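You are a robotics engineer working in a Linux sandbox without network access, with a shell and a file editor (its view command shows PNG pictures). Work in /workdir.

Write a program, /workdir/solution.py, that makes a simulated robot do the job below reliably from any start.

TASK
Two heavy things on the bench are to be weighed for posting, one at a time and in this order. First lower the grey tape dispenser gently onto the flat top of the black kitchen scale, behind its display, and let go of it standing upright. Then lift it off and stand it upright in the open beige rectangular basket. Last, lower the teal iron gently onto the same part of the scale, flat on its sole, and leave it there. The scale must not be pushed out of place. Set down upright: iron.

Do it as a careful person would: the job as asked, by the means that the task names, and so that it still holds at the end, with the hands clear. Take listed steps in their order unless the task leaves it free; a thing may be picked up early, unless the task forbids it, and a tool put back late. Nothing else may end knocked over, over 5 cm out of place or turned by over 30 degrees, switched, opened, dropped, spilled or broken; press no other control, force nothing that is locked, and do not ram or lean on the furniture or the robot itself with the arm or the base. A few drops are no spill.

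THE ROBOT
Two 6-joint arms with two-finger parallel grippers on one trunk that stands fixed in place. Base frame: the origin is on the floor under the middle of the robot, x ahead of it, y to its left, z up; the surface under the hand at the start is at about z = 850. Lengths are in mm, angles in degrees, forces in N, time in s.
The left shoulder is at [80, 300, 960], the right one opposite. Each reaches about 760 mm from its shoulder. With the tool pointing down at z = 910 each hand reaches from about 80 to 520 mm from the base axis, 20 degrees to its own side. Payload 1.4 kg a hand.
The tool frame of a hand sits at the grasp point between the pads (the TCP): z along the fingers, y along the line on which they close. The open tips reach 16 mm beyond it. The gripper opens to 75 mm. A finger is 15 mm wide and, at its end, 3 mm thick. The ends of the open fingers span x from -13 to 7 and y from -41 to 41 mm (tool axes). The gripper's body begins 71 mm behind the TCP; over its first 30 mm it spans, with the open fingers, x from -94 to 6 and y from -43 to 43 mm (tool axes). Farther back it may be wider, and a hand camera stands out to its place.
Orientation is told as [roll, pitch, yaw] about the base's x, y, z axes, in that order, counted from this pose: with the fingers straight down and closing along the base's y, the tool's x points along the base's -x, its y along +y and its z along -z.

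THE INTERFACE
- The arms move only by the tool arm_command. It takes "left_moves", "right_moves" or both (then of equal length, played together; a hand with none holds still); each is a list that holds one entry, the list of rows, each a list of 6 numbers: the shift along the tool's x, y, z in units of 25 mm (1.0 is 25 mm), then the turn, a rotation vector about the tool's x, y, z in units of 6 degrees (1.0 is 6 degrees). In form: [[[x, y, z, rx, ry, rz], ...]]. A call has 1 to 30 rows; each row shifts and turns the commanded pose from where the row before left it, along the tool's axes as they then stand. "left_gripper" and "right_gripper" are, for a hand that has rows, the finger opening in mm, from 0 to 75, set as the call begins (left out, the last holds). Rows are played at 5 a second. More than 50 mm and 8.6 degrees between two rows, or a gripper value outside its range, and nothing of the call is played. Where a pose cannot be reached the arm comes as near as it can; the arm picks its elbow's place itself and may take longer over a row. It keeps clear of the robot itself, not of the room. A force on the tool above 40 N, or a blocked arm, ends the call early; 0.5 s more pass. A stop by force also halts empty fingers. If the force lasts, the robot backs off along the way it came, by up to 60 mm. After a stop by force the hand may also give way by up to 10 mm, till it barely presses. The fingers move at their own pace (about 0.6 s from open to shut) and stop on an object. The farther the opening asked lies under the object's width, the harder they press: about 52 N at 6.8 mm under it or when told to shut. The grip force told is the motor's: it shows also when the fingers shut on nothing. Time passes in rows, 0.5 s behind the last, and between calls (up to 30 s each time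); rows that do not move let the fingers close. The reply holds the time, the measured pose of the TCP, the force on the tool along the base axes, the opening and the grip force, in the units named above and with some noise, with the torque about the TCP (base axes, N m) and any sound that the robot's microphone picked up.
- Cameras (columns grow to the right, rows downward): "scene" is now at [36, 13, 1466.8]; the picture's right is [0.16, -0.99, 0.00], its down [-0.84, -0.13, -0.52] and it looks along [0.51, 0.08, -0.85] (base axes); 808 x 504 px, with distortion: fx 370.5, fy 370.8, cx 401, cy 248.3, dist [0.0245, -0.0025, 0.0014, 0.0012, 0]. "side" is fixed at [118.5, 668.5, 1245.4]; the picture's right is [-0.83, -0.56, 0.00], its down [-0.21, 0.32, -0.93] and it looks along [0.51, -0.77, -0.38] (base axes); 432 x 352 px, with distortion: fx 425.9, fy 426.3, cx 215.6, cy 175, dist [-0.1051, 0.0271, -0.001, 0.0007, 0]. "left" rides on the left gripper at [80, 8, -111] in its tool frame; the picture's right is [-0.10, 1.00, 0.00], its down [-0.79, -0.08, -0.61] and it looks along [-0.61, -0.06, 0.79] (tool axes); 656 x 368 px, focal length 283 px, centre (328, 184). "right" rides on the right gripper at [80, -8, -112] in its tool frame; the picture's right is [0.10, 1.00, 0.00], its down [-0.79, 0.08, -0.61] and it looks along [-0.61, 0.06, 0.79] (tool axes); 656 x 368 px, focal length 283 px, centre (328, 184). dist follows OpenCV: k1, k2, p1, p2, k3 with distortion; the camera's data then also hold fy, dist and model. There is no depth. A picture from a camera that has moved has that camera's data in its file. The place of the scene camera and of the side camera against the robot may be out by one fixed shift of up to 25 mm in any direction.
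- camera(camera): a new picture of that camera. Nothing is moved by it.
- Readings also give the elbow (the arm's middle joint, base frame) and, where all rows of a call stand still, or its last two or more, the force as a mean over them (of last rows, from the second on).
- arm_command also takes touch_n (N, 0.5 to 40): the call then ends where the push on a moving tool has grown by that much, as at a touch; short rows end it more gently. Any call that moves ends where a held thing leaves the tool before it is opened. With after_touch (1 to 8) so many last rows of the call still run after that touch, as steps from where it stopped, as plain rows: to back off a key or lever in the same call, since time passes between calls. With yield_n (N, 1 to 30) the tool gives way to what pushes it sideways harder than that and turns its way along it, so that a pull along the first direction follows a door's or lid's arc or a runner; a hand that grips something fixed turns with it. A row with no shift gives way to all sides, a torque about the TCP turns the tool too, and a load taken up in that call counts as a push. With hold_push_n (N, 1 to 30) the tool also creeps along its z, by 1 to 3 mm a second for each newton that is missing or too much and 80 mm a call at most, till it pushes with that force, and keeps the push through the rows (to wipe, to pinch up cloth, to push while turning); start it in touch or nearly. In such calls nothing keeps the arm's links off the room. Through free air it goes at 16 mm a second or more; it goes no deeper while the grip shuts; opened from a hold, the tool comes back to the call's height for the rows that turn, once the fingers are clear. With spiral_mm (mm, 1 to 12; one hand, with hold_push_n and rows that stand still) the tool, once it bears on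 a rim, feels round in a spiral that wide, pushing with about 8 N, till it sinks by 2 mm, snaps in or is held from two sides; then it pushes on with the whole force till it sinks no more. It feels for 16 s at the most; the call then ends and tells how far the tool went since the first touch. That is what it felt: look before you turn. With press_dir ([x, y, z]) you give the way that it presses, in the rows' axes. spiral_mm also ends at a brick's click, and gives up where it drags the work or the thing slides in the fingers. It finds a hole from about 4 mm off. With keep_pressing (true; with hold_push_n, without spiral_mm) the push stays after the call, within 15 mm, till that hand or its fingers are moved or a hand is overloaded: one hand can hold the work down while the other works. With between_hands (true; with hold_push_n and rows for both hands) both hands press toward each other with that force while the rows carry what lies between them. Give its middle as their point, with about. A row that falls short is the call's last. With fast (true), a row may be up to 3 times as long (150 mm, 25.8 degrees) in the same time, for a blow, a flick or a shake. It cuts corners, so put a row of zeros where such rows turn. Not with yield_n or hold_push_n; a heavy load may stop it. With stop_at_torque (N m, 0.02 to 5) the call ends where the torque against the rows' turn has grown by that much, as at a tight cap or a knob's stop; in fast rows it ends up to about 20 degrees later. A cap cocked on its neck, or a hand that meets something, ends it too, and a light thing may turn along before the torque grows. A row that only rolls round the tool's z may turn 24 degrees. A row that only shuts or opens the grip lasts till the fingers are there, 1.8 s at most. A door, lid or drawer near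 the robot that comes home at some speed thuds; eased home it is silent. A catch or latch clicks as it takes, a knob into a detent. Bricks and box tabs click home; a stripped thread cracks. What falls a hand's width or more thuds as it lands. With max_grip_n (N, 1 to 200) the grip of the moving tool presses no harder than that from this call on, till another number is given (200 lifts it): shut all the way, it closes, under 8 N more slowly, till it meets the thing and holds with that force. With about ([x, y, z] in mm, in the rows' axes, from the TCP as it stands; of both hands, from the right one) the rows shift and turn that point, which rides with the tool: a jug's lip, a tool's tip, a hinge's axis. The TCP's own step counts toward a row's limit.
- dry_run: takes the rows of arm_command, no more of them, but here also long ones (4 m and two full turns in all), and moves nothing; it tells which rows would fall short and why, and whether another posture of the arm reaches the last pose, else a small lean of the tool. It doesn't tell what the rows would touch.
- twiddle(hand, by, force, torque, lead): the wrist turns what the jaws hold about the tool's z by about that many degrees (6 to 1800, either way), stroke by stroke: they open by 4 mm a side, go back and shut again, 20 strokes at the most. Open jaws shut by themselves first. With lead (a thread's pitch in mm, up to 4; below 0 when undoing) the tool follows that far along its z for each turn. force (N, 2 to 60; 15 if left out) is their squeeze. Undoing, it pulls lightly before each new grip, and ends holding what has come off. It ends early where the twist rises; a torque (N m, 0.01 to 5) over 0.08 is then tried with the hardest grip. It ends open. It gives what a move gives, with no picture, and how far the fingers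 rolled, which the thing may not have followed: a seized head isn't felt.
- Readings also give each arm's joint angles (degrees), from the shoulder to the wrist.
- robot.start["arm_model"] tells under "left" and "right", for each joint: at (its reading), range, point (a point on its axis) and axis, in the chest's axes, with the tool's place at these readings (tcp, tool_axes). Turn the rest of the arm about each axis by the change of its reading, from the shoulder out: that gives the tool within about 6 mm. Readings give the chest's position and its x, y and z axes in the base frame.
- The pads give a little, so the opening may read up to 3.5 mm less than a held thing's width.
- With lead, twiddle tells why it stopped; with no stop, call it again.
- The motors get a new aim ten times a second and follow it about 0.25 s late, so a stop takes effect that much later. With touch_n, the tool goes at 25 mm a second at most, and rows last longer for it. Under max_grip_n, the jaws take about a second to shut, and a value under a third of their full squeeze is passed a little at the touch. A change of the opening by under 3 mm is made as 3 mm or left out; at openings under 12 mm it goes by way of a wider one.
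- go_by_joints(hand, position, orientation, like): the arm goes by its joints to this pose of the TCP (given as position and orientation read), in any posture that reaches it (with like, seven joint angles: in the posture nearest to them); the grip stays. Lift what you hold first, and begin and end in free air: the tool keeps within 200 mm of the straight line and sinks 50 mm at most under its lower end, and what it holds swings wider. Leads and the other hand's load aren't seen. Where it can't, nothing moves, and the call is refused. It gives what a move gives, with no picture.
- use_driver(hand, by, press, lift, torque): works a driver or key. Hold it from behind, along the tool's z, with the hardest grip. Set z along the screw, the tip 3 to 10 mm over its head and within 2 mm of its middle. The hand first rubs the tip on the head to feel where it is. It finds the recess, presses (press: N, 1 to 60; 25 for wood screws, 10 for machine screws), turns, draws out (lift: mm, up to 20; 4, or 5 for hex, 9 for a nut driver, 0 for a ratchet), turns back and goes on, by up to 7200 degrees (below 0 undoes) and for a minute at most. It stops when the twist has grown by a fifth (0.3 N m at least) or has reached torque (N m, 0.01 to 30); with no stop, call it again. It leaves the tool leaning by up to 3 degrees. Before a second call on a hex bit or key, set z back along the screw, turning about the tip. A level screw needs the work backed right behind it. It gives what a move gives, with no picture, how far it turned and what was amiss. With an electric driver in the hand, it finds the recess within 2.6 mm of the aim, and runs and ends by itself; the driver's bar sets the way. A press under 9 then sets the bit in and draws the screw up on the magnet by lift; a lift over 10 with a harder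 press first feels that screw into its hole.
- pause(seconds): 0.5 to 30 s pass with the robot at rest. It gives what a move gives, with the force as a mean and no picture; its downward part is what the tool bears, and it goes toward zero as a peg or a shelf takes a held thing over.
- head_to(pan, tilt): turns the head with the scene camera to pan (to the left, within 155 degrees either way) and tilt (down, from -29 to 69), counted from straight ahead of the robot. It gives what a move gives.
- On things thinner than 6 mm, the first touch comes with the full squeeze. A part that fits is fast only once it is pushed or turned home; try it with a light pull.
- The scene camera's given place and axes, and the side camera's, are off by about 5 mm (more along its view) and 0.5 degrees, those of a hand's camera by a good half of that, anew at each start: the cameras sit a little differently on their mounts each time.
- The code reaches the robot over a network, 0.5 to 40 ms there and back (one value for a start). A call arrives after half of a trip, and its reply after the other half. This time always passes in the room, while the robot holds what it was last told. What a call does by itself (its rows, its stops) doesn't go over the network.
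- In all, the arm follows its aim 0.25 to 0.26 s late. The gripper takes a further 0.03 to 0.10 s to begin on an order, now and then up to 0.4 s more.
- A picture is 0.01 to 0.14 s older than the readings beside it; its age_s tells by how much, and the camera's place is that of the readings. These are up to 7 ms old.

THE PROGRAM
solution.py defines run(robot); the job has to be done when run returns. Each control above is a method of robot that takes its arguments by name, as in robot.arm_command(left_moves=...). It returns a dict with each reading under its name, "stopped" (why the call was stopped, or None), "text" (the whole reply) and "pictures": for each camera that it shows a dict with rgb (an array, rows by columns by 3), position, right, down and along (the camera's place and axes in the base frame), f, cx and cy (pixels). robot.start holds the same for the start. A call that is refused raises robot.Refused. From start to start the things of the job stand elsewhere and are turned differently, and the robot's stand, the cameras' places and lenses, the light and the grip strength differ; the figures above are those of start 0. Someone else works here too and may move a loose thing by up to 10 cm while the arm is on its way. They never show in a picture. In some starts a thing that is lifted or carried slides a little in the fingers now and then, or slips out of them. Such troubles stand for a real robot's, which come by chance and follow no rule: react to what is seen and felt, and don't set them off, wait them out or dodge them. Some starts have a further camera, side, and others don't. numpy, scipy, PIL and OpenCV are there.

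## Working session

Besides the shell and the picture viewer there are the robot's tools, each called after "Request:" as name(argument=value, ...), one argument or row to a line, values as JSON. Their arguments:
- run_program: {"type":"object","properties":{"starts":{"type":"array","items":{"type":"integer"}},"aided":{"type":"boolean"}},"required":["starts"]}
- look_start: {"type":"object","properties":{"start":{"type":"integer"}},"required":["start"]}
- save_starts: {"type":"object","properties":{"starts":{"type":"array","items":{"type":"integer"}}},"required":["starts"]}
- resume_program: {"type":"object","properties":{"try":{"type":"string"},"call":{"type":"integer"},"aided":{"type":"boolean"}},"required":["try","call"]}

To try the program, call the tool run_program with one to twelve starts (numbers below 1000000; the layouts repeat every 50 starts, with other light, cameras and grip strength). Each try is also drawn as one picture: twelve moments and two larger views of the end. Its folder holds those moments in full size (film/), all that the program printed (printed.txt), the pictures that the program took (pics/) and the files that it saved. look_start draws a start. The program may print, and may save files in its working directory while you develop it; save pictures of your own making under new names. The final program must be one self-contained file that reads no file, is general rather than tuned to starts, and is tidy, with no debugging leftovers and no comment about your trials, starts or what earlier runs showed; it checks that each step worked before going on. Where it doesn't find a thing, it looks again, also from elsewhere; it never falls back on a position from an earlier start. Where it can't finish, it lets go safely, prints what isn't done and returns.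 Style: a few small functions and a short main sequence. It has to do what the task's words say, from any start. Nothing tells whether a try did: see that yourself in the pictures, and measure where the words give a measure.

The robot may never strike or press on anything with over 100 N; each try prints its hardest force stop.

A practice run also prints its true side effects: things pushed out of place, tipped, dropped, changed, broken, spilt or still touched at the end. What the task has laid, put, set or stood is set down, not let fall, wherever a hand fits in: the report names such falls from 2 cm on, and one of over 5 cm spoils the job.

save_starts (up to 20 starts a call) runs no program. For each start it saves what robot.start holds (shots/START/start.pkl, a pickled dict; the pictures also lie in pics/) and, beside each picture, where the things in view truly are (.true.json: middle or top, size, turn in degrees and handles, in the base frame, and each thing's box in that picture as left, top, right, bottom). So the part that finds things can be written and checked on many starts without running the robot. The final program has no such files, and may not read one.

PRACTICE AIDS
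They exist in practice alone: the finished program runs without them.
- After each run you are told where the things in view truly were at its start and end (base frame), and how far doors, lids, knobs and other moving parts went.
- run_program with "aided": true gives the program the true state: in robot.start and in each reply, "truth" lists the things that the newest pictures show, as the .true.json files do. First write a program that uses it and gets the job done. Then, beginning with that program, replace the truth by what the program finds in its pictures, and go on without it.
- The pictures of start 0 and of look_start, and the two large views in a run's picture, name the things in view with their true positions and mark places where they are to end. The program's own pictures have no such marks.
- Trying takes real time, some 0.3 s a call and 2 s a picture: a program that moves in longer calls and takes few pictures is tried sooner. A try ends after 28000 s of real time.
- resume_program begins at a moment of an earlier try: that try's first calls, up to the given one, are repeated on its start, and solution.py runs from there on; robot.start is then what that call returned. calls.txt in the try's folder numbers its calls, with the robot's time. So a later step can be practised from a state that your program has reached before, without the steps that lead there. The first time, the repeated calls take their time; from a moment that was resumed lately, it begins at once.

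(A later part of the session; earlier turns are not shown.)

View /workdir/tmp/a.png

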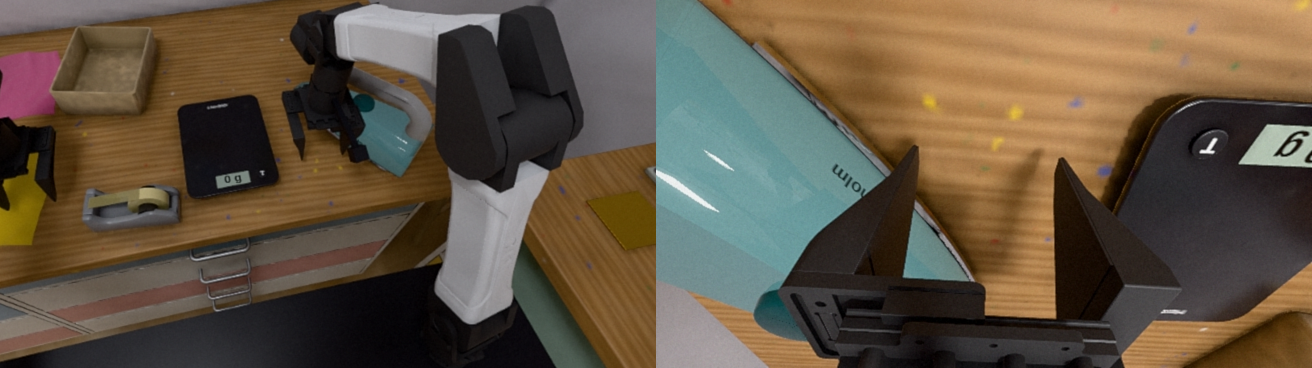

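```bash
cd /workdir; ls; ls src; cat mk.sh; cat src/geo.py src/shapes.py
```

```text
c1.py
c2.py
c3.py
c4.py
c5.py
calib.py
cstat.py
data.py
kin.py
mk.sh
models.py
mont.py
p1.py
pics
runs
shots
showc.py
solution.py
src
start0
t1.py
tab.py
tmp
vis.py
x1.py
x2.py
x3.py
x4.py
x5.py
x6.py
x7.py
xlib.py
cal.py
dev.py
geo.py
see.py
shapes.py
xarm.py
cat src/geo.py src/shapes.py src/see.py src/xarm.py $1 | grep -v -E '^from (geo|shapes|see|xarm) import' > solution.py
import cv2
import numpy as np
from scipy import ndimage
from scipy.spatial import ConvexHull
from scipy.spatial.transform import Rotation

inv = np.linalg.inv
DOWN = np.diag([-1.0, 1.0, -1.0, 1.0])


def shift(x=0.0, y=0.0, z=0.0):
    """Translation as a 4x4 pose; arrays give a stack of poses."""
    xyz = np.stack(np.broadcast_arrays(x, y, z), -1)
    T = np.tile(np.eye(4), xyz.shape[:-1] + (1, 1))
    T[..., :3, 3] = xyz
    return T


def turn(axis, degrees):
    """Rotation about 'x', 'y' or 'z' as a 4x4 pose; an array gives a stack of poses."""
    a = np.radians(degrees)
    i, j = {'x': (1, 2), 'y': (2, 0), 'z': (0, 1)}[axis]
    T = np.tile(np.eye(4), np.shape(a) + (1, 1))
    T[..., i, i] = T[..., j, j] = np.cos(a)
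    T[..., j, i], T[..., i, j] = np.sin(a), -np.sin(a)
    return T


def frame(position, rotvec):
    T = shift(*position)
    T[:3, :3] = Rotation.from_rotvec(rotvec).as_matrix()
    return T


def rotvec(T):
    return Rotation.from_matrix(T[:3, :3]).as_rotvec()


def standing(x, y, z, yaw):
    return shift(x, y, z) @ turn('z', yaw)


def yaw_of(T):
    return np.degrees(np.arctan2(T[..., 1, 0], T[..., 0, 0]))


def lean_of(T):
    return np.degrees(np.arccos(np.clip(T[..., 2, 2], -1, 1)))


def wrap(degrees, period=360):
    return (degrees + period / 2) % period - period / 2


def apply(T, points):
    return np.asarray(points, float) @ np.swapaxes(T[..., :3, :3], -1, -2) + T[..., None, :3, 3]


def gap(A, B):
    """Distance (mm) and angle (degrees) between two poses."""
    return np.linalg.norm(A[:3, 3] - B[:3, 3]), np.degrees(np.linalg.norm(rotvec(inv(A) @ B)))


def blend(A, B, share):
    T = A @ frame((0, 0, 0), share * rotvec(inv(A) @ B))
    T[:3, 3] = A[:3, 3] + share * (B[:3, 3] - A[:3, 3])
    return T


def grid(*axes):
    return [a.ravel() for a in np.meshgrid(*axes, indexing='ij')]


# ---------------------------------------------------------------- arm geometry

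BASES = {'left': np.array([60.0, 300.0, 960.0]), 'right': np.array([60.0, -300.0, 960.0])}
SHOULDER, UPPER_ARM, FOREARM, WRIST, HAND, HAND_OFFSET, ELBOW_BEND = 20.0, 264.0, 252.2, 74.0, 166.3, 44.0, 13.76
JOINT_LOW = np.array([-120, -88, 0, -88, -88, -118])
JOINT_HIGH = np.array([120, 118, 175, 88, 88, 118])


def link_frames(side, q):
    """Frames at the six joints and at the TCP."""
    steps = [shift(*BASES[side]) @ turn('z', q[0]), shift(SHOULDER) @ turn('y', q[1]),
             shift(z=UPPER_ARM) @ turn('y', q[2] - ELBOW_BEND), shift(z=FOREARM) @ turn('y', q[3] + ELBOW_BEND),
             shift(z=WRIST) @ turn('x', -q[4]), turn('z', q[5]), shift(HAND_OFFSET, 0, HAND)]
    frames = [steps[0]]
    for step in steps[1:]:
        frames.append(frames[-1] @ step)
    return frames


def jacobian(side, q):
    """TCP motion (m, rad) per radian of each joint."""
    frames = link_frames(side, q)
    axes = np.array([F[:3, i] for F, i in zip(frames, (2, 1, 1, 1, 0, 2))]) * [[1], [1], [1], [1], [-1], [1]]
    levers = (frames[-1][:3, 3] - np.array([F[:3, 3] for F in frames[:6]])) / 1000
    return np.hstack([np.cross(axes, levers), axes]).T


def joints_for(side, T):
    """Joint angles for a TCP pose (or a stack of them), and the mm of stretch that the arm has left."""
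    x, y, z = (T[..., :3, i] for i in range(3))
    w = T[..., :3, 3] - HAND * z - HAND_OFFSET * x - BASES[side]
    azimuth = np.arctan2(w[..., 1], w[..., 0])
    c, s = np.cos(azimuth), np.sin(azimuth)
    pitch = np.arctan2(z[..., 0] * c + z[..., 1] * s, z[..., 2]) % (2 * np.pi)
    out = np.hypot(w[..., 0], w[..., 1]) - SHOULDER - WRIST * np.sin(pitch)
    up = w[..., 2] - WRIST * np.cos(pitch)
    span = np.hypot(out, up)
    elbow = np.arccos(np.clip((span ** 2 - UPPER_ARM ** 2 - FOREARM ** 2) / (2 * UPPER_ARM * FOREARM), -1, 1))
    shoulder = np.arctan2(out, up) - np.arctan2(FOREARM * np.sin(elbow), UPPER_ARM + FOREARM * np.cos(elbow))
    elbow = elbow + np.radians(ELBOW_BEND)
    swing = np.arcsin(np.clip(z[..., 1] * c - z[..., 0] * s, -1, 1))
    across = np.stack([-np.cos(pitch) * c, -np.cos(pitch) * s, np.sin(pitch)], -1)
    roll = np.arctan2((y * across).sum(-1), -(x * across).sum(-1))
    q = np.stack([azimuth, shoulder, elbow, pitch - shoulder - elbow, swing, roll], -1)
    return np.degrees(q), UPPER_ARM + FOREARM - span


def ease(side, T):
    """How far a TCP pose is inside the arm's reach: the least of spare stretch (mm) and spare joint travel (degrees)."""
    q, stretch = joints_for(side, T)
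    return np.minimum(stretch, np.minimum(q - JOINT_LOW, JOINT_HIGH - q).min(-1))
from geo import *
# ---------------------------------------------------------------- shapes of the things


class Part:
    """A convex piece of one colour."""

    def __init__(self, colour, points):
        points = np.array(points, float)
        hull = ConvexHull(points)
        self.colour = colour
        self.points = points[hull.vertices]
        self.planes = np.unique(hull.equations.round(5), axis=0)


def box(xs, ys, zs):
    return [(x, y, z) for x in xs for y in ys for z in zs]


def slab(profile, ys):
    return [(x, y, z) for x, z in profile for y in ys]


def disc(x, z, radius, corners):
    a = np.arange(corners) * 2 * np.pi / corners
    return list(zip(x + radius * np.cos(a), z + radius * np.sin(a)))


def rounded(half_x, half_y, radius, zs):
    return [(sx * (half_x - radius + radius * np.cos(a)), sy * (half_y - radius + radius * np.sin(a)), z)
            for sx in (1, -1) for sy in (1, -1) for a in np.linspace(0, np.pi / 2, 5) for z in zs]


def ball(centre, radius):
    k = np.arange(60) + 0.5
    z = 1 - k / 30
    ring = np.sqrt(1 - z * z)
    return list(np.array(centre) + radius * np.c_[ring * np.cos(k * 2.4), ring * np.sin(k * 2.4), z])


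def dispenser_parts():
    """Origin under its middle, x toward the end with the roll."""
    cheek = ([(-74, 1), (-74, 52), (-63, 52), (-49, 33), (-49, 1)], [(-74, 1), (-74, 31), (28, 31), (28, 1)],
             [(-14, 1), (-14, 31), (28, 47), (44, 47), (74, 25), (74, 1)])
    grey = [slab(piece, ys) for piece in cheek for ys in ((20, 28.4), (-28.4, -20))]
    grey += [box((-74, 74), (-28, 28), (1, 14)), box((-74, -58), (-20, 20), (1, 55)), box((66, 74), (-28, 28), (1, 20))]
    tape = [slab(disc(28, 38, 34, 20), (-9.8, 9.8)), slab([(-68, 56), (-68, 55.5), (23, 71.5), (23, 71)], (-9.8, 9.8))]
    return ([Part('grey', p) for p in grey] + [Part('tape', p) for p in tape]
            + [Part('black', slab(disc(28, 38, 16.3, 12), (-23.3, 23.3)))])


def iron_parts():
    """Origin under its middle, x toward the heel."""
    skirt = [(-143, 1, 11), (-110, 16, 11), (-70, 30, 11), (-20, 42, 11), (40, 52, 11), (90, 57, 11), (139, 58, 11)]
    back = [(-125, 2, 46), (-105, 5, 60), (-67, 9, 74), (-20, 17, 76), (40, 33, 70), (90, 36, 69), (139, 45, 62)]
    handle = [(-80, 0, 50), (-59, 0, 116), (-40, 0, 129), (87, 0, 129), (120, 0, 108), (127, 0, 50)]
    knobs = [(15, 0, 20, (74, 82)), (-39, 8, 5.5, (138, 148.5)), (-39, -8, 5.5, (138, 148.5))]
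    return ([Part('teal', [(x, s * y, z) for x, y, z in skirt + back for s in (1, -1)])]
            + [Part('grey', ball(a, 16) + ball(b, 16)) for a, b in zip(handle, handle[1:])]
            + [Part('deep', [(*p, z) for p in disc(x, y, r, 14) for z in zs]) for x, y, r, zs in knobs])


def finger_parts(opening):
    """Both fingers and the rail that they run on, in tool axes."""
    h = opening / 2
    finger = [(7, h, 16), (-11, h, 12), (7, h + 3, 16), (-11, h + 3, 12), (7, h, -71), (-50, h, -71), (-50, h + 23, -71),
              (7, h + 23, -71), (7, h + 23, -60)]
    return [Part('finger', np.array(finger) * [1, s, 1]) for s in (1, -1)] + [Part('finger', box((-94, 8), (-45, 45), (-101, -69)))]


DISPENSER, IRON = dispenser_parts(), iron_parts()
SCALE = [Part('plate', rounded(110, 85, 18.8, (15.5, 18))), Part('display', box((-98.4, -73.6), (-31.4, 31.4), (17, 18.8)))]
BASKET = [Part('beige', rounded(100, 85, 10, (0, 70)))]
```

```bash
cd /workdir; cat src/see.py src/xarm.py
```

```text
from shapes import *
# ---------------------------------------------------------------- seeing

# log(red/green), log(green/blue) and log brightness against those of the bench top; then their spreads
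COLOURS = {'wood': (0, 0, 0, .04, .09, .45), 'shade': (.05, .1, -.8, .07, .2, .4),
           'beige': (-.09, -.13, -.05, .035, .075, .4), 'tape': (-.2, -.11, .1, .045, .09, .4),
           'grey': (-.28, -.52, -.2, .06, .09, .33), 'black': (-.24, -.48, -1.35, .11, .22, .33),
           'white': (-.27, -.5, .5, .06, .08, .25), 'teal': (-.65, -.5, 0, .14, .08, .4),
           'deep': (-1.6, -.55, -.7, .35, .12, .5), 'yellow': (-.12, .95, 0, .08, .35, .4), 'pink': (.35, -.8, .3, .15, .15, .4)}


def colour_chances(log, close_up):
    """For each colour of a part, a map of the chance that a pixel shows it."""
    hue = np.dstack([log[..., 0] - log[..., 1], log[..., 1] - log[..., 2], log.mean(2)])
    wood = (np.abs(hue[..., 0] - .33) < .17) & (np.abs(hue[..., 1] - .65) < .33) & (hue[..., 2] > 3.9)
    hue -= np.median(hue[wood], 0) if wood.mean() > .03 else np.float32([.28, .5, 4.7])
    like = {name: (1 + (((hue - np.float32(c[:3])) / np.float32(c[3:])) ** 2).sum(2) / 6) ** -4.5 / float(np.prod(c[3:])) ** .5
            for name, c in COLOURS.items()}
    total = sum(like.values())
    p = {name: value / total for name, value in like.items()}
    return dict(p, display=p['white'] + p['grey'] + p['teal'], grey=p['grey'] + p['white'] + .8 * close_up * p['black'], beige=p['beige'] + p['tape'],
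                plate=p['black'] + close_up * p['grey'])


class View:
    """An undistorted picture with its camera's pose; `hidden` marks pixels that tell nothing."""

    def __init__(self, picture):
        self.focal = np.array([picture['f'], picture.get('fy', picture['f'])], float)
        self.centre = np.array([picture['cx'], picture['cy']], float)
        self.rgb = np.ascontiguousarray(picture['rgb'])
        if 'dist' in picture:
            matrix = np.vstack([np.c_[np.diag(self.focal), self.centre], [0, 0, 1]])
            self.rgb = cv2.undistort(self.rgb, matrix, np.array(picture['dist'], float))
        axes = np.array([picture['right'], picture['down'], picture['along']]).T
        self.pose = frame(picture['position'], Rotation.from_matrix(axes).as_rotvec())
        self.log = np.log(cv2.GaussianBlur(self.rgb.astype(np.float32), (0, 0), 0.7) + 6)
        self.chance = colour_chances(self.log, 'dist' not in picture)
        self.hidden = np.zeros(self.rgb.shape[:2], np.uint8)

    def pixels(self, camera_points):
        return camera_points[..., :2] / np.maximum(camera_points[..., 2:], 1) * self.focal + self.centre

    def project(self, points):
        return self.pixels(apply(inv(self.pose), points))

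    def rays(self, pixels):
        return np.c_[(pixels - self.centre) / self.focal, np.ones(len(pixels))]

    def hide(self, parts, T, margin):
        for part in parts:
            points = apply(inv(self.pose) @ T, part.points)
            if points[:, 2].max() > 8:
                hull = cv2.convexHull(self.pixels(points).clip(-9999, 9999).astype(np.int32))
                cv2.fillConvexPoly(self.hidden, hull, 1)
                cv2.polylines(self.hidden, [hull], True, 1, 2 * margin)


def sample(image, pixels, outside=0):
    u, v = (pixels[..., i].astype(np.float32) for i in (0, 1))
    return cv2.remap(image, u, v, cv2.INTER_LINEAR, borderValue=outside)


def first_hits(view, parts, T, pixels):
    """Index of the part that each pixel shows, -1 for none."""
    camera = inv(T) @ view.pose
    rays = view.rays(pixels) @ camera[:3, :3].T
    depth, index = np.full(len(rays), np.inf), np.full(len(rays), -1)
    for i, part in enumerate(parts):
        slope = rays @ part.planes[:, :3].T
        t = -(part.planes @ camera[:, 3]) / np.where(slope == 0, 1e-9, slope)
        enter, leave = np.where(slope < 0, t, 0).max(1), np.where(slope >= 0, t, np.inf).min(1)
        hit = (enter < leave) & (enter > 0) & (enter < depth)
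        depth[hit], index[hit] = enter[hit], i
    return index


def outline(view, parts, T):
    """Points (camera frame) where a colour of the thing ends, their normals in the picture, and that colour."""
    points, normals, owner = [np.zeros((0, 3))], [np.zeros((0, 2))], [np.zeros(0, int)]
    for i, part in enumerate(parts):
        corners = apply(inv(view.pose) @ T, part.points)
        if corners[:, 2].min() < 8:
            continue
        a = corners[cv2.convexHull(view.pixels(corners).astype(np.float32), returnPoints=False)[:, 0]]
        b = np.roll(a, -1, 0)
        side = view.pixels(b) - view.pixels(a)
        length = np.linalg.norm(side, axis=1) + 1e-9
        ends = np.r_[0, np.cumsum(length)]
        along = np.arange(1.2, ends[-1], 2.5)
        k = np.searchsorted(ends, along) - 1
        t = ((along - ends[k]) / length[k])[:, None]
        t = t * a[k, 2:] / (t * a[k, 2:] + (1 - t) * b[k, 2:])
        points.append(a[k] * (1 - t) + b[k] * t)
        normals.append((side / length[:, None])[k, ::-1] * [1, -1])
        owner.append(np.full(len(k), i))
    points, normals, owner = map(np.concatenate, (points, normals, owner))
    pixels = view.pixels(points)
    keep = ((pixels > 3) & (pixels < np.array(view.hidden.shape[::-1]) - 4)).all(1)
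    keep[keep] = view.hidden[tuple(pixels[keep, ::-1].round().astype(int).T)] == 0
    points, normals, owner, pixels = points[keep], normals[keep], owner[keep], pixels[keep]
    colours = np.array([part.colour for part in parts] + [''])
    keep = first_hits(view, parts, T, pixels - .5 * normals) == owner
    keep &= colours[first_hits(view, parts, T, pixels + .8 * normals)] != colours[owner]
    return points[keep], normals[keep], colours[owner[keep]]


def seek_edges(view, points, normals, colours, reach):
    """For each outline point the offset (pixels) to the place where its colour is seen to end, and a weight."""
    steps = np.arange(-2.5 * reach - 3, 2.5 * reach + 3.01, .5)
    pixels = view.pixels(points)[:, None] + steps[:, None] * normals[:, None]
    profile = np.zeros(pixels.shape[:2], np.float32)
    for colour in set(colours):
        profile[colours == colour] = sample(view.chance[colour], pixels[colours == colour])
    taps = np.arange(-4, 5) if reach < 3 else np.arange(-6, 7)
    kernel = -np.sign(taps) * (1 - np.abs(taps) / (taps[-1] + 1.5))
    kernel /= kernel.clip(0).sum()
    drop = ndimage.correlate1d(profile, kernel, axis=1, mode='nearest').clip(0)
    inside = ndimage.correlate1d(profile, kernel.clip(0), axis=1, mode='nearest')
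    change = np.linalg.norm(ndimage.correlate1d(sample(view.log, pixels), kernel, axis=1, mode='nearest'), axis=2)
    like = np.maximum(drop, .8 * inside * change / (change + .25)) ** 4
    if reach < 2:
        contrast = np.linalg.norm(np.gradient(sample(view.rgb.astype(np.float32), pixels), axis=1), axis=2)
        like = np.sqrt(like * like.max(1, keepdims=True)) * (contrast / (contrast.max(1, keepdims=True) + 2)) ** 4
    like = like * (sample(view.hidden, pixels, 1) == 0) * np.exp(-.5 * (steps / reach) ** 2)
    peak = like * (np.abs(steps - steps[like.argmax(1), None]) < 2.1)
    return (peak * steps).sum(1) / (peak.sum(1) + 1e-9), like.max(1) / (like.max(1) + .03)


def fit(view, parts, T, spread, reaches, pivot=None):
    """Move the pose T till the outline lies on the seen edges. `spread` is the doubt in x, y, z (mm) and about them (degrees)."""
    pivot = T[:3, 3] if pivot is None else pivot
    spread = np.r_[spread[:3], np.radians(spread[3:])]
    change, found, matched = np.zeros(6), T, 0.0
    for reach in reaches:
        points, normals, colours = outline(view, parts, found)
        if len(points) < 10:
            return found, 0.0
        offsets, weights = seek_edges(view, points, normals, colours, reach)
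        scaled = normals * view.focal / points[:, 2:]
        push = np.c_[scaled, -(scaled * points[:, :2]).sum(1) / points[:, 2]] @ view.pose[:3, :3].T
        J = np.c_[push, np.cross(apply(view.pose, points) - pivot - change[:3], push)]
        step = np.zeros(6)
        for _ in range(6):
            w = weights / (1 + ((offsets - J @ step) / (.6 * reach)) ** 2) / (3 * max(1, reach / 2)) ** 2
            step = np.linalg.solve(J.T @ (J * w[:, None]) + np.diag(spread ** -2), J.T @ (w * offsets) - change / spread ** 2)
        change = change + step
        found = frame(pivot + change[:3], change[3:]) @ shift(*-pivot) @ T
        matched = float(np.mean(weights * (np.abs(offsets - J @ step) < 1.5)))
    return found, matched


def slide(view, parts, T, radius, stiff_height):
    """Slide the thing over its level by up to `radius` mm to where its colours fit best.

    Returns that pose, and the pixels that speak for it less those against it as a share of its area."""
    corners = apply(T, np.concatenate([part.points for part in parts]))
    middle = corners.mean(0)
    depth = apply(inv(view.pose), [middle])[0, 2]
    size = np.array(view.hidden.shape[::-1])
    low, high = (f(view.project(corners), 0).clip(-size // 4, size + size // 4) for f in (np.min, np.max))
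    if depth < 30 or (high - low).min() < 4:
        return T, 0.0
    stride = max(1.0, np.sqrt((high - low).prod()) / 36)
    low, high = low - 4 * stride, high + 4 * stride
    extra = int(min(radius * view.focal[0] / depth, size[1]) / stride)
    cells = np.mgrid[-extra:(high - low)[1] // stride + 1 + extra, -extra:(high - low)[0] // stride + 1 + extra]
    pixels = low + stride * np.dstack(cells[::-1])
    inner = pixels[extra:pixels.shape[0] - extra, extra:pixels.shape[1] - extra]
    colours = np.array([part.colour for part in parts] + [''])
    shown = colours[first_hits(view, parts, T, inner.reshape(-1, 2))].reshape(inner.shape[:2])
    chance = {colour: sample(view.chance[colour], pixels) for colour in set(colours[:-1])}
    own, clear = np.minimum(sum(chance.values()), 1), sample(view.hidden, pixels, 1) == 0
    votes = sum(cv2.matchTemplate((p + 1.2 * own - 1) * clear, np.float32(shown == colour), cv2.TM_CCORR)
                for colour, p in chance.items())
    around = ndimage.binary_dilation(shown != '', iterations=4) & (shown == '')
    votes -= cv2.matchTemplate(1.5 * own * clear, np.float32(around), cv2.TM_CCORR)
    offset = (np.array(np.unravel_index(votes.argmax(), votes.shape))[::-1] - extra) * stride
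    ray = view.pose[:3, :3] @ view.rays(view.project([middle]) + offset)[0]
    weighted = ray * [1, 1, stiff_height]
    moved = view.pose[:3, 3] + ray * (weighted @ (middle - view.pose[:3, 3])) / (weighted @ ray) - middle
    return shift(*moved) @ T, float(votes.max() / max(1, (shown != '').sum()))


def likely_places(view, parts, bench, count=4):
    """Places over the bench where the thing's two main colours gather."""
    xs, ys = np.arange(250, 930, 6.0), np.arange(-650, 500, 6.0)
    x, y = grid(xs, ys)
    pixels = view.project(np.c_[x, y, np.full(len(x), bench + 30)]).reshape(len(xs), len(ys), 2)
    amount = 1
    for colour in list(dict.fromkeys(part.colour for part in parts))[:2]:
        chance = ndimage.grey_opening(sample(view.chance[colour], pixels) * (sample(view.hidden, pixels, 1) == 0), 2)
        amount = amount * (ndimage.gaussian_filter(chance, 5) - ndimage.gaussian_filter(chance, 16)).clip(0)
    peaks = np.flatnonzero(amount == ndimage.maximum_filter(amount, 15))
    return [(x[k], y[k]) for k in peaks[np.argsort(-amount.ravel()[peaks])][:count]]


def best_fit(view, parts, guesses, radius, spread, reaches, keep=4):
    """The best of several guesses after sliding and fitting each: its pose, colour share and share of matched outline."""
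    stiff_height = (max(radius, spread[0]) / 2 / spread[2]) ** 2 + 1
    ranked = sorted((slide(view, parts, T, radius, stiff_height) for T in guesses), key=lambda found: -found[1])
    results = []
    for T, _ in ranked[:keep]:
        T, matched = fit(view, parts, slide(view, parts, T, radius / 3, stiff_height)[0], spread, reaches)
        results.append((T, slide(view, parts, T, 0, 1)[1], matched))
    return max(results, key=lambda found: found[1] + found[2])


def search(view, parts, bench):
    guesses = [standing(x, y, bench, yaw) for x, y in likely_places(view, parts, bench) for yaw in range(0, 360, 10)]
    return best_fit(view, parts, guesses, 50, (10, 10, .1, .1, .1, 15), (4, 3, 2, 1.5, 1.5), keep=6)
from see import *
import sys,pickle
np.set_printoptions(precision=1,suppress=True,linewidth=220)
STIFF=np.array([80,80,80,10,10,10.])
def tpose(t): return standing(t['centre'][0],t['centre'][1],t['foot_top_z'][0],t['yaw']+(90 if t['name']=='kitchen scale' else 0))
class X:
    def __init__(s,robot):
        sys.stdout=open('out.txt','w',buffering=1)
        s.robot=robot; s.log=[]; s.truth={}; s.aim={}; s.note(robot.start); s.watch='tape dispenser'
        s.aim={h:s.pose(h) for h in BASES}; s.load={h:(0,np.zeros(3)) for h in BASES}; s.trim={h:np.zeros(6) for h in BASES}; s.goal=dict(s.aim)
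    def note(s,r):
        s.log.append(r)
        if 't' in r: s.r=r; r['aim']=dict(s.aim)
        s.truth.update({t['name']:t for t in r.get('truth',[]) if 'centre' in t}); return r
    def tp(s,n): return tpose(s.truth[n])
    def pose(s,h):
        T=shift(*s.r[h+'_position']); T[:3,:3]=Rotation.from_euler('xyz',s.r[h+'_orientation'],degrees=True).as_matrix(); return T@DOWN
    def say(s,h,lab):
        r=s.r; t=s.truth[s.watch]; P=s.pose(h); G=s.goal[h]
        print(f"{lab:7s}{r['t']:5.1f}",'err',P[:3,3]-G[:3,3],'w',r[h+'_width'],r[h+'_gripper_force'],'|',[int(a) for a in t['centre']],int(t['yaw']),t['tilt'],int(t['foot_top_z'][0]),r['stopped'] or '',[(k,v) for k,v in r.items() if 'reach' in k or 'sound' in k or 'hear' in k] or '')
    def aim_for(s,h,T,share=1):
        q,_=joints_for(h,T); w,c=s.load[h]; F=np.array([0,0,w*share])
        tau=jacobian(h,q).T@np.r_[F,np.cross(T[:3,:3]@c/1000,F)]
        q=q+np.degrees(tau/STIFF)+s.trim[h]; q[2]=max(q[2],ELBOW_BEND+6)
        return link_frames(h,q)[-1]
    def play(s,h,aims,rest=0,lab='',**kw):
        if 'grip' in kw: kw[h+'_gripper']=kw.pop('grip')
        aims=list(aims); aims+=[(aims or [s.aim[h]])[-1]]*rest
        while aims:
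            rows=[]
            for A in aims[:30]:
                D=inv(s.aim[h])@A; rows.append([float(v) for v in np.r_[D[:3,3]/25,np.degrees(rotvec(D))/6]]); s.aim[h]=A
            s.note(s.robot.arm_command(**{h+'_moves':[rows]},**kw)); aims=aims[30:]
            assert not s.r['stopped'] and not any('reach' in k for k in s.r), s.r['text'][:200]
        if lab is not None: s.say(h,lab)
    def move(s,h,*Ts,step=20,tn=4,**kw):
        aims=[s.aim[h]]
        for B in Ts:
            A=s.goal[h]; d,a=gap(A,B); n=int(max(1,d/step+.99,a/tn+.99))
            for i in range(1,n+1):
                N=s.aim_for(h,blend(A,B,i/n)); P=aims[-1]; d,a=gap(P,N); m=int(max(1,d/step/1.5+.99,a/tn/1.5+.99))
                aims+=[blend(P,N,j/m) for j in range(1,m+1)]
            s.goal[h]=B
        s.play(h,aims[1:],**kw)
    def settle(s,h,n=2,gain=.8,lab='settle'):
        for _ in range(n):
            s.trim[h]=s.trim[h]+gain*(joints_for(h,s.goal[h])[0]-joints_for(h,s.pose(h))[0]); s.move(h,s.goal[h],lab=lab)
    def goto(s,h,T,lab='goto'):
        s.aim[h]=s.goal[h]=T; s.trim[h]=np.zeros(6)
        s.note(s.robot.go_by_joints(hand=h,position=[float(x) for x in T[:3,3]],orientation=[float(x) for x in Rotation.from_matrix((T@DOWN)[:3,:3]).as_euler('xyz',degrees=True)])); s.say(h,lab)
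    def look(s,c):
        v=View(s.note(s.robot.camera(camera=c))['pictures'][c])
        if c in BASES: v.hide(finger_parts(s.r[c+'_width']),s.pose(c),8)
        return v
    def park(s):
        for h,k in (('left',1),('right',-1)):
            P=s.pose(h); s.move(h,shift(P[0,3],P[1,3],1060)@turn('y',-35)@DOWN,step=30,tn=6,lab=None)
            s.goto(h,standing(250,520*k,1080,50*k)@turn('y',-20)@DOWN)
        s.note(s.robot.head_to(pan=-5,tilt=50)); return s.look('scene')
    def refine(s,h,parts,T,radius=60):
        v=s.look(h); F,share,m=best_fit(v,parts,[T@turn('z',a) for a in (0,-8,8)],radius,(10,10,10,4,4,4),(14,10,8,6,4,3,2,1.5,1.5),2)
        print('   fit',round(share,2),round(m,2),F[:3,3]-T[:3,3],np.degrees(rotvec(F@inv(T)))); assert m>.1 and gap(F,T)[0]<45; return F
    def inhand(s,h,parts,G):
        v=s.look(h); P=s.pose(h); F,m=fit(v,parts,P@inv(G),(8,8,8,5,5,5),(20,14,10,8,6,4,3,2,1.5,1.5),P[:3,3]); N=inv(F)@P
        print('   held',round(m,2),N[:3,3],np.degrees(rotvec(N@inv(G))),'lean',round(lean_of(F),1)); return N
    def done(s): pickle.dump(s.log,open('log.pkl','wb'))
```

```bash
cd /workdir; cat x4.py; echo ------; cat x7.py; echo -----; cat src/dev.py; cat tab.py; cat p1.py; ls runs shots; python3 tab.py
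```

```text
def run(robot):
    x=X(robot); h='right'; x.watch='iron'
    try:
        x.park()
        A=standing(400,-330,1120,0)@turn('y',-45)@DOWN
        x.goto(h,A)
        for D in (shift(40),shift(),shift(y=40),shift(),shift(z=40),shift(),shift(z=-5),shift(z=-10),shift(z=-5),shift(),shift(z=5)): x.move(h,D@A,rest=2)
        for D in (turn('x',10),turn('y',10),turn('z',10),shift()): x.move(h,A@D,rest=2)
        I=x.tp('iron'); c=x.truth['kitchen scale']['centre']
        roll,pitch,flip=grid(np.arange(-50,51,5),np.arange(-45,46,5),[0,180])
        G=shift(10,0,129)@turn('x',roll)@turn('y',pitch)@turn('z',flip)@DOWN
        best=(-1e9,)
        for yaw in [b+d for b in (90,-90) for d in range(-20,21,5)]:
            S=standing(c[0]+18,c[1],868,yaw)
            e=np.min([ease(h,T) for T in (I@G,shift(z=45)@I@G,I@G@shift(z=-70),S@G,shift(z=27)@S@G)],0)
            sc=np.minimum(e,22)-.2*np.hypot(roll,pitch); k=sc.argmax()
            if sc[k]>best[0]: best=(sc[k],e[k],yaw,roll[k],pitch[k],flip[k],G[k],S)
        print(best[:6]); G,S=best[6:]
        x.goto(h,I@G@shift(z=-90)); x.note(robot.pause(seconds=2)); I=x.refine(h,IRON,x.tp('iron'))
        x.move(h,I@G@shift(z=-50)); I=x.refine(h,IRON,I,20)
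        x.move(h,I@G,step=10); x.settle(h); I=x.refine(h,IRON,I,20)
        x.play(h,[],rest=5,grip=0,lab='shut'); G=x.inhand(h,IRON,inv(I)@x.pose(h))
        P=x.pose(h)
        for w in (3,6,9,11,12,13):
            x.load[h]=(w,apply(inv(G),[[15,0,50]])[0]); x.move(h,x.goal[h],step=8,tn=2,rest=2,lab='w%d'%w)
        x.move(h,shift(z=40)@P,step=8,rest=2,lab='lift'); G=x.inhand(h,IRON,G); x.settle(h); x.look('scene')
        x.move(h,shift(z=25)@S@G,step=15,rest=2,lab='over'); G=x.inhand(h,IRON,G); x.settle(h); x.look('scene')
        for i in range(10): x.move(h,shift(z=-4)@x.goal[h],rest=2,lab='down')
        x.look('scene')
        x.goal[h]=x.pose(h); x.load[h]=(0,np.zeros(3)); x.trim[h]=np.zeros(6); x.move(h,x.goal[h],step=8,tn=2,rest=2,lab='relax')
        x.play(h,[],rest=5,grip=75,lab='open'); x.look(h)
        x.move(h,x.goal[h]@shift(z=-70),lab='back'); x.look(h); x.look('scene')
    finally: x.done()
------
def run(robot):
    x=X(robot); h='left'; N='tape dispenser'
    try:
        x.park(); D=DISPENSER; T=x.tp(N)
        rad=np.degrees(np.arctan2(T[1,3]-300,T[0,3]-60)); flip=0 if np.cos(np.radians(yaw_of(T)-rad))>0 else 180
        G=shift(0,0,22)@turn('z',flip)@turn('y',-30)@DOWN
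        x.goto(h,T@shift(z=70)@G@shift(z=-20),lab='goto')
        for rep in range(3):
            for i in range(4):
                T0=x.tp(N); x.move(h,T0@shift(z=60)@G@shift(z=-20),lab=None); x.note(robot.pause(seconds=1.5))
                if gap(T0,x.tp(N))[0]<2: break
            assert x.truth[N]['tilt']<10
            T=x.refine(h,D,x.tp(N)); x.move(h,T@shift(z=25)@G,lab=None); T=x.refine(h,D,T,15)
            x.move(h,T@G,step=8,lab=None); x.settle(h,1,lab=None)
            x.play(h,[],rest=5,grip=0,lab='shut'); G1=x.inhand(h,D,inv(T)@x.pose(h)); P=x.pose(h); x.goal[h]=P
            def rel(): t=x.truth[N]; return np.r_[np.array(t['centre'])-x.pose(h)[:3,3],t['tilt'],x.r[h+'_width']]
            r0=rel(); last=r0; t0=x.r['t']
            x.load[h]=(6.1,apply(inv(G1),[[0,0,22]])[0]); x.move(h,P,step=8,tn=2,lab=None)
            try:
                for A in [shift(z=35)@P]+[shift(y=40*(k%2),z=35)@P for k in range(1,15)]:
                    x.move(h,A,step=12,lab=None)
                    if np.abs(rel()-last).max()>2.5: print('SLID',round(x.r['t']-t0,1),rel()-r0); last=rel()
                x.inhand(h,D,G1); x.move(h,shift(z=-5)@P,step=4,rest=2,lab=None)
            except AssertionError as e: print('LOST',round(x.r['t']-t0,1),rel()-r0,x.r['stopped'],[(k,v) for k,v in x.r.items() if 'sound' in k or 'hear' in k]); x.goto(h,shift(z=30)@x.pose(h))
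            x.goal[h]=x.pose(h); x.load[h]=(0,np.zeros(3)); x.trim[h]=np.zeros(6); x.move(h,x.goal[h],step=8,tn=2,rest=1,lab=None)
            x.play(h,[],rest=4,grip=75,lab=None)
            x.move(h,shift(z=60)@x.goal[h],lab=None)
    finally: x.done()
-----
import sys,pickle,glob,json
from see import *
np.set_printoptions(precision=1,suppress=True,linewidth=220)
NAMES={'tape dispenser':DISPENSER,'kitchen scale':SCALE,'scrap basket':BASKET,'iron':IRON}
def rpose(r,h):
    T=shift(*r[h+'_position']); T[:3,:3]=Rotation.from_euler('xyz',r[h+'_orientation'],degrees=True).as_matrix(); return T@DOWN
def tpose(t): return standing(t['centre'][0],t['centre'][1],t['foot_top_z'][0],t['yaw']+(90 if t['name']=='kitchen scale' else 0))
def views(run,cam=None,first=False):
    log=pickle.load(open(run+'/log.pkl','rb')); out=[]; last=None; T={}
    for k,r in enumerate(log):
        if 't' in r: last=r
        T=dict(T,**{t['name']:t for t in r.get('truth',[]) if 'centre' in t})
        for t in r.get('truth',[]):
            if t['name']=='scrap basket' and 'top' in t and t['name'] not in T: T[t['name']]=dict(t,centre=t['top'],foot_top_z=[850],yaw=t.get('yaw',0))
        for c,p in r.get('pictures',{}).items():
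            if (k==0 and not first) or (cam and c not in cam): continue
            v=View(p); v.name=c; v.read=last; v.truth=T; v.run=run; v.k=k
            if c in('left','right'): v.tool=rpose(last,c); v.hide(finger_parts(last[c+'_width']),v.tool,8)
            out.append(v)
    return out
def draw(v,parts,T,img=None,s=1,col=(255,0,0)):
    img=cv2.resize(v.rgb,None,fx=s,fy=s,interpolation=cv2.INTER_CUBIC) if img is None else img
    for p in v.pixels(outline(v,parts,T)[0]):
        u,w=((p+.5)*s-.5).round().astype(int); img[w:w+1+(s>1),u:u+1+(s>1)]=col
    return img
def save(ims,out,cols=2,scale=1.0,labels=None):
    sys.path.insert(0,'/workdir'); from mont import mont
    mont([np.ascontiguousarray(i[...,::-1]) for i in ims],out,cols,scale,labels)
import json,glob,pickle,sys
def truth(s):
    T={}
    for f in glob.glob(f'shots/{s}/pics/*.true.json'):
        for t in json.load(open(f))['things']:
            n=t['name']+('_top' if 'top' in t else '')
            T.setdefault(n,t)
    return T
if __name__=='__main__':
  for s in sorted(int(x.split('/')[1]) for x in glob.glob('shots/*')):
    T=truth(s); d=pickle.load(open(f'shots/{s}/start.pkl','rb'))
    o=f'{s:3d} '
    for n in ['tape dispenser','kitchen scale','scrap basket','iron']:
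        t=T.get(n)
        o+= f"{n[:4]} {t['centre'][0]:4.0f} {t['centre'][1]:4.0f} {t['foot_top_z'][0]:3.0f} y{t['yaw']:4.0f} {[int(a) for a in t['size']]}| " if t else f'{n} none | '
    print(o, [int(a) for a in d['left_position']],[int(a) for a in d['right_position']],d['head pan, tilt'], d['pictures']['scene']['position'], round(d['pictures']['scene']['f']), 'side' in d['pictures'])
import sys; sys.path.insert(0,'src')
from geo import *
from tab import truth
np.set_printoptions(precision=1,suppress=True,linewidth=200)
q=np.array([10,30,80,20,15,40.]); print(joints_for('right',link_frames('right',q)[-1]))
roll,pitch,flip=grid(np.arange(-50,51,5),np.arange(-45,46,5),[0,180])
G=shift(10,0,129)@turn('x',roll)@turn('y',pitch)@turn('z',flip)@DOWN
for s in range(20):
    t=truth(s); i=t['iron']; c=t['kitchen scale']['centre']
    I=standing(i['centre'][0],i['centre'][1],850,i['yaw'])
    e0=np.minimum(ease('right',I@G),ease('right',shift(z=45)@I@G))
    out=[]
    for lim in (10,25,40):
        best=(-99,)
        for yaw in [b+d for b in (90,-90) for d in range(-lim,lim+1,5)]:
            S=standing(c[0]+18,c[1],868,yaw)
            e=np.minimum(e0,np.minimum(ease('right',S@G),ease('right',shift(z=27)@S@G)))
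            k=e.argmax()
            if e[k]>best[0]: best=(round(e[k]),yaw,int(roll[k]),int(pitch[k]),int(flip[k]))
        out.append(best)
    print(s,int(np.hypot(I[0,3]-60,I[1,3]+300)),int(i['yaw']),int(np.hypot(c[0]-42,c[1]+300)),out)
runs:
002_start0
003_start0
004_start0
005_start1
005_start12
005_start2
005_start4
005_start6
005_start7
006_start0
007_start1
008_start3
009_start18
009_start9
010_start11
010_start17
011_start11
011_start17
012_start11
013_start10
013_start13
013_start15
013_start3
013_start5
013_start8

shots:
0
1
10
11
12
13
14
15
16
17
18
19
2
3
4
5
6
7
8
9
  0 tape  423  173 850 y  81 [150, 58, 72]| kitc  510  -50 850 y -90 [170, 220, 18]| scra  715  171 850 y-174 [200, 170, 70]| iron  642 -385 850 y  78 [280, 115, 151]|  [396, 297, 886] [398, -301, 884] [9.0, 58.6] [  36.    13.  1466.8] 370 True
  1 tape  400  183 850 y-159 [150, 58, 72]| kitc  510  -50 850 y -90 [170, 220, 18]| scra  794   89 850 y  15 [200, 170, 70]| iron  475 -314 850 y 153 [280, 115, 151]|  [397, 299, 886] [378, -411, 886] [-15.4, 53.9] [  40.8  -23.9 1474. ] 401 True
  2 tape  388  248 850 y -46 [150, 58, 72]| kitc  460    0 850 y -90 [170, 220, 18]| scrap basket none | iron  640 -273 850 y -54 [280, 115, 151]|  [318, 544, 886] [398, -300, 884] [3.8, 44.2] [  56.2    6.8 1490.3] 348 True
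  3 tape  352  125 850 y -96 [150, 58, 72]| kitc  460  -50 850 y -90 [170, 220, 18]| scra  687  166 850 y -13 [200, 170, 70]| iron  462 -304 850 y-140 [280, 115, 151]|  [397, 298, 887] [389, -220, 886] [-11.7, 56.5] [  38.5  -17.4 1469.9] 372 True
  4 tape  373  195 850 y-132 [150, 58, 72]| kitc  460  -50 850 y -90 [170, 220, 18]| scra  717  124 850 y-148 [200, 170, 70]| iron  564 -334 850 y  75 [280, 115, 151]|  [306, 297, 884] [397, -300, 884] [-9.2, 51.7] [  45.9  -14.9 1477.4] 324 True
  5 tape  360  115 850 y  84 [150, 58, 72]| kitc  460 -100 850 y -90 [170, 220, 18]| scra  675   92 850 y -88 [200, 170, 70]| iron  593 -438 850 y -14 [280, 115, 151]|  [396, 297, 885] [398, -303, 884] [-22.2, 56.5] [  33.9  -32.7 1470. ] 326 True
  6 tape  383  255 850 y 136 [150, 58, 72]| kitc  460    0 850 y -90 [170, 220, 18]| scra  769  171 850 y 105 [200, 170, 70]| iron  620 -230 850 y   2 [280, 115, 151]|  [497, 299, 874] [397, -302, 884] [9.6, 50.1] [  47.9   15.9 1480.1] 337 True
  7 tape  368  162 850 y   1 [150, 58, 72]| kitc  460    0 850 y -90 [170, 220, 18]| scra  758  173 850 y-135 [200, 170, 70]| iron  363 -259 850 y -75 [280, 115, 151]|  [394, 300, 892] [498, -303, 879] [-28.1, 53.2] [  34.3  -42.9 1475. ] 361 True
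  8 tape  435  243 850 y 132 [150, 58, 72]| kitc  460    0 850 y -90 [170, 220, 18]| scra  710  120 850 y 113 [200, 170, 70]| iron  542 -292 850 y 146 [280, 115, 151]|  [305, 299, 885] [305, -302, 884] [-15.4, 64.3] [  25.3  -19.7 1459. ] 341 True
  9 tape  376  120 850 y  73 [150, 58, 72]| kitc  460 -100 850 y -90 [170, 220, 18]| scra  727  112 850 y 166 [200, 170, 70]| iron  469 -377 850 y -93 [280, 115, 151]|  [398, 299, 886] [307, -301, 884] [-13.4, 59.4] [  33.6  -18.9 1465.6] 316 True
 10 tape  424   66 850 y-148 [150, 58, 72]| kitc  510 -150 850 y -90 [170, 220, 18]| scra  685   78 850 y  -2 [200, 170, 70]| iron  450 -429 850 y 152 [280, 115, 151]|  [394, 299, 887] [497, -299, 873] [-28.4, 52.8] [  34.7  -43.5 1475.7] 418 True
 11 tape  419  150 850 y  13 [150, 58, 72]| kitc  460    0 850 y -90 [170, 220, 18]| scra  683  185 850 y-180 [200, 170, 70]| iron  398 -243 850 y  84 [280, 115, 151]|  [396, 298, 884] [498, -303, 877] [-21.1, 56.2] [  34.9  -31.2 1470.3] 398 True
 12 tape  446   57 850 y -32 [150, 58, 72]| kitc  460 -150 850 y -90 [170, 220, 18]| scra  712  -31 850 y -62 [200, 170, 70]| iron  613 -395 850 y  92 [280, 115, 151]|  [396, 299, 885] [399, -299, 884] [-5.9, 55.9] [  40.7   -8.9 1470.9] 300 True
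 13 tape  458  205 850 y-119 [150, 58, 72]| kitc  560    0 850 y -90 [170, 220, 18]| scra  731  204 850 y 170 [200, 170, 70]| iron  501 -294 850 y 148 [280, 115, 151]|  [397, 301, 885] [377, -408, 884] [-11.8, 55.4] [  40.1  -17.9 1471.6] 373 True
 14 tape  356   38 850 y 179 [150, 58, 72]| kitc  460 -150 850 y -90 [170, 220, 18]| scra  686   43 850 y 175 [200, 170, 70]| iron  530 -468 850 y-104 [280, 115, 151]|  [399, 302, 885] [397, -299, 884] [-9.8, 53.6] [  43.2  -15.4 1474.4] 346 True
 15 tape  382  112 850 y -68 [150, 58, 72]| kitc  460 -100 850 y -90 [170, 220, 18]| scra  735   95 850 y  81 [200, 170, 70]| iron  470 -365 850 y -44 [280, 115, 151]|  [395, 299, 888] [306, -299, 884] [-26.6, 57.4] [  29.9  -38.  1468.6] 336 True
 16 tape  437  134 850 y-150 [150, 58, 72]| kitc  510 -100 850 y -90 [170, 220, 18]| scrap basket none | iron  634 -438 850 y  37 [280, 115, 151]|  [397, 300, 884] [394, -299, 884] [6.0, 48.4] [  50.9   10.2 1483. ] 325 True
 17 tape  455  143 850 y-177 [150, 58, 72]| kitc  510 -100 850 y -90 [170, 220, 18]| scra  753  114 850 y  92 [200, 170, 70]| iron  585 -406 850 y -28 [280, 115, 151]|  [397, 300, 885] [394, -300, 884] [-7.1, 53.4] [  44.   -11.2 1474.7] 314 True
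 18 tape  399   72 850 y-134 [150, 58, 72]| kitc  460 -100 850 y -90 [170, 220, 18]| scra  743   53 850 y -53 [200, 170, 70]| iron  489 -292 850 y-178 [280, 115, 151]|  [393, 299, 889] [379, -406, 885] [-25.9, 56.3] [  31.9  -37.7 1470.2] 378 True
 19 tape  469  129 850 y 125 [150, 58, 72]| kitc  510  -50 850 y -90 [170, 220, 18]| scra  714  159 850 y  -2 [200, 170, 70]| iron  493 -299 850 y -14 [280, 115, 151]|  [398, 299, 885] [306, -300, 884] [-8.5, 48.3] [  50.5  -14.4 1483.2] 346 True
```

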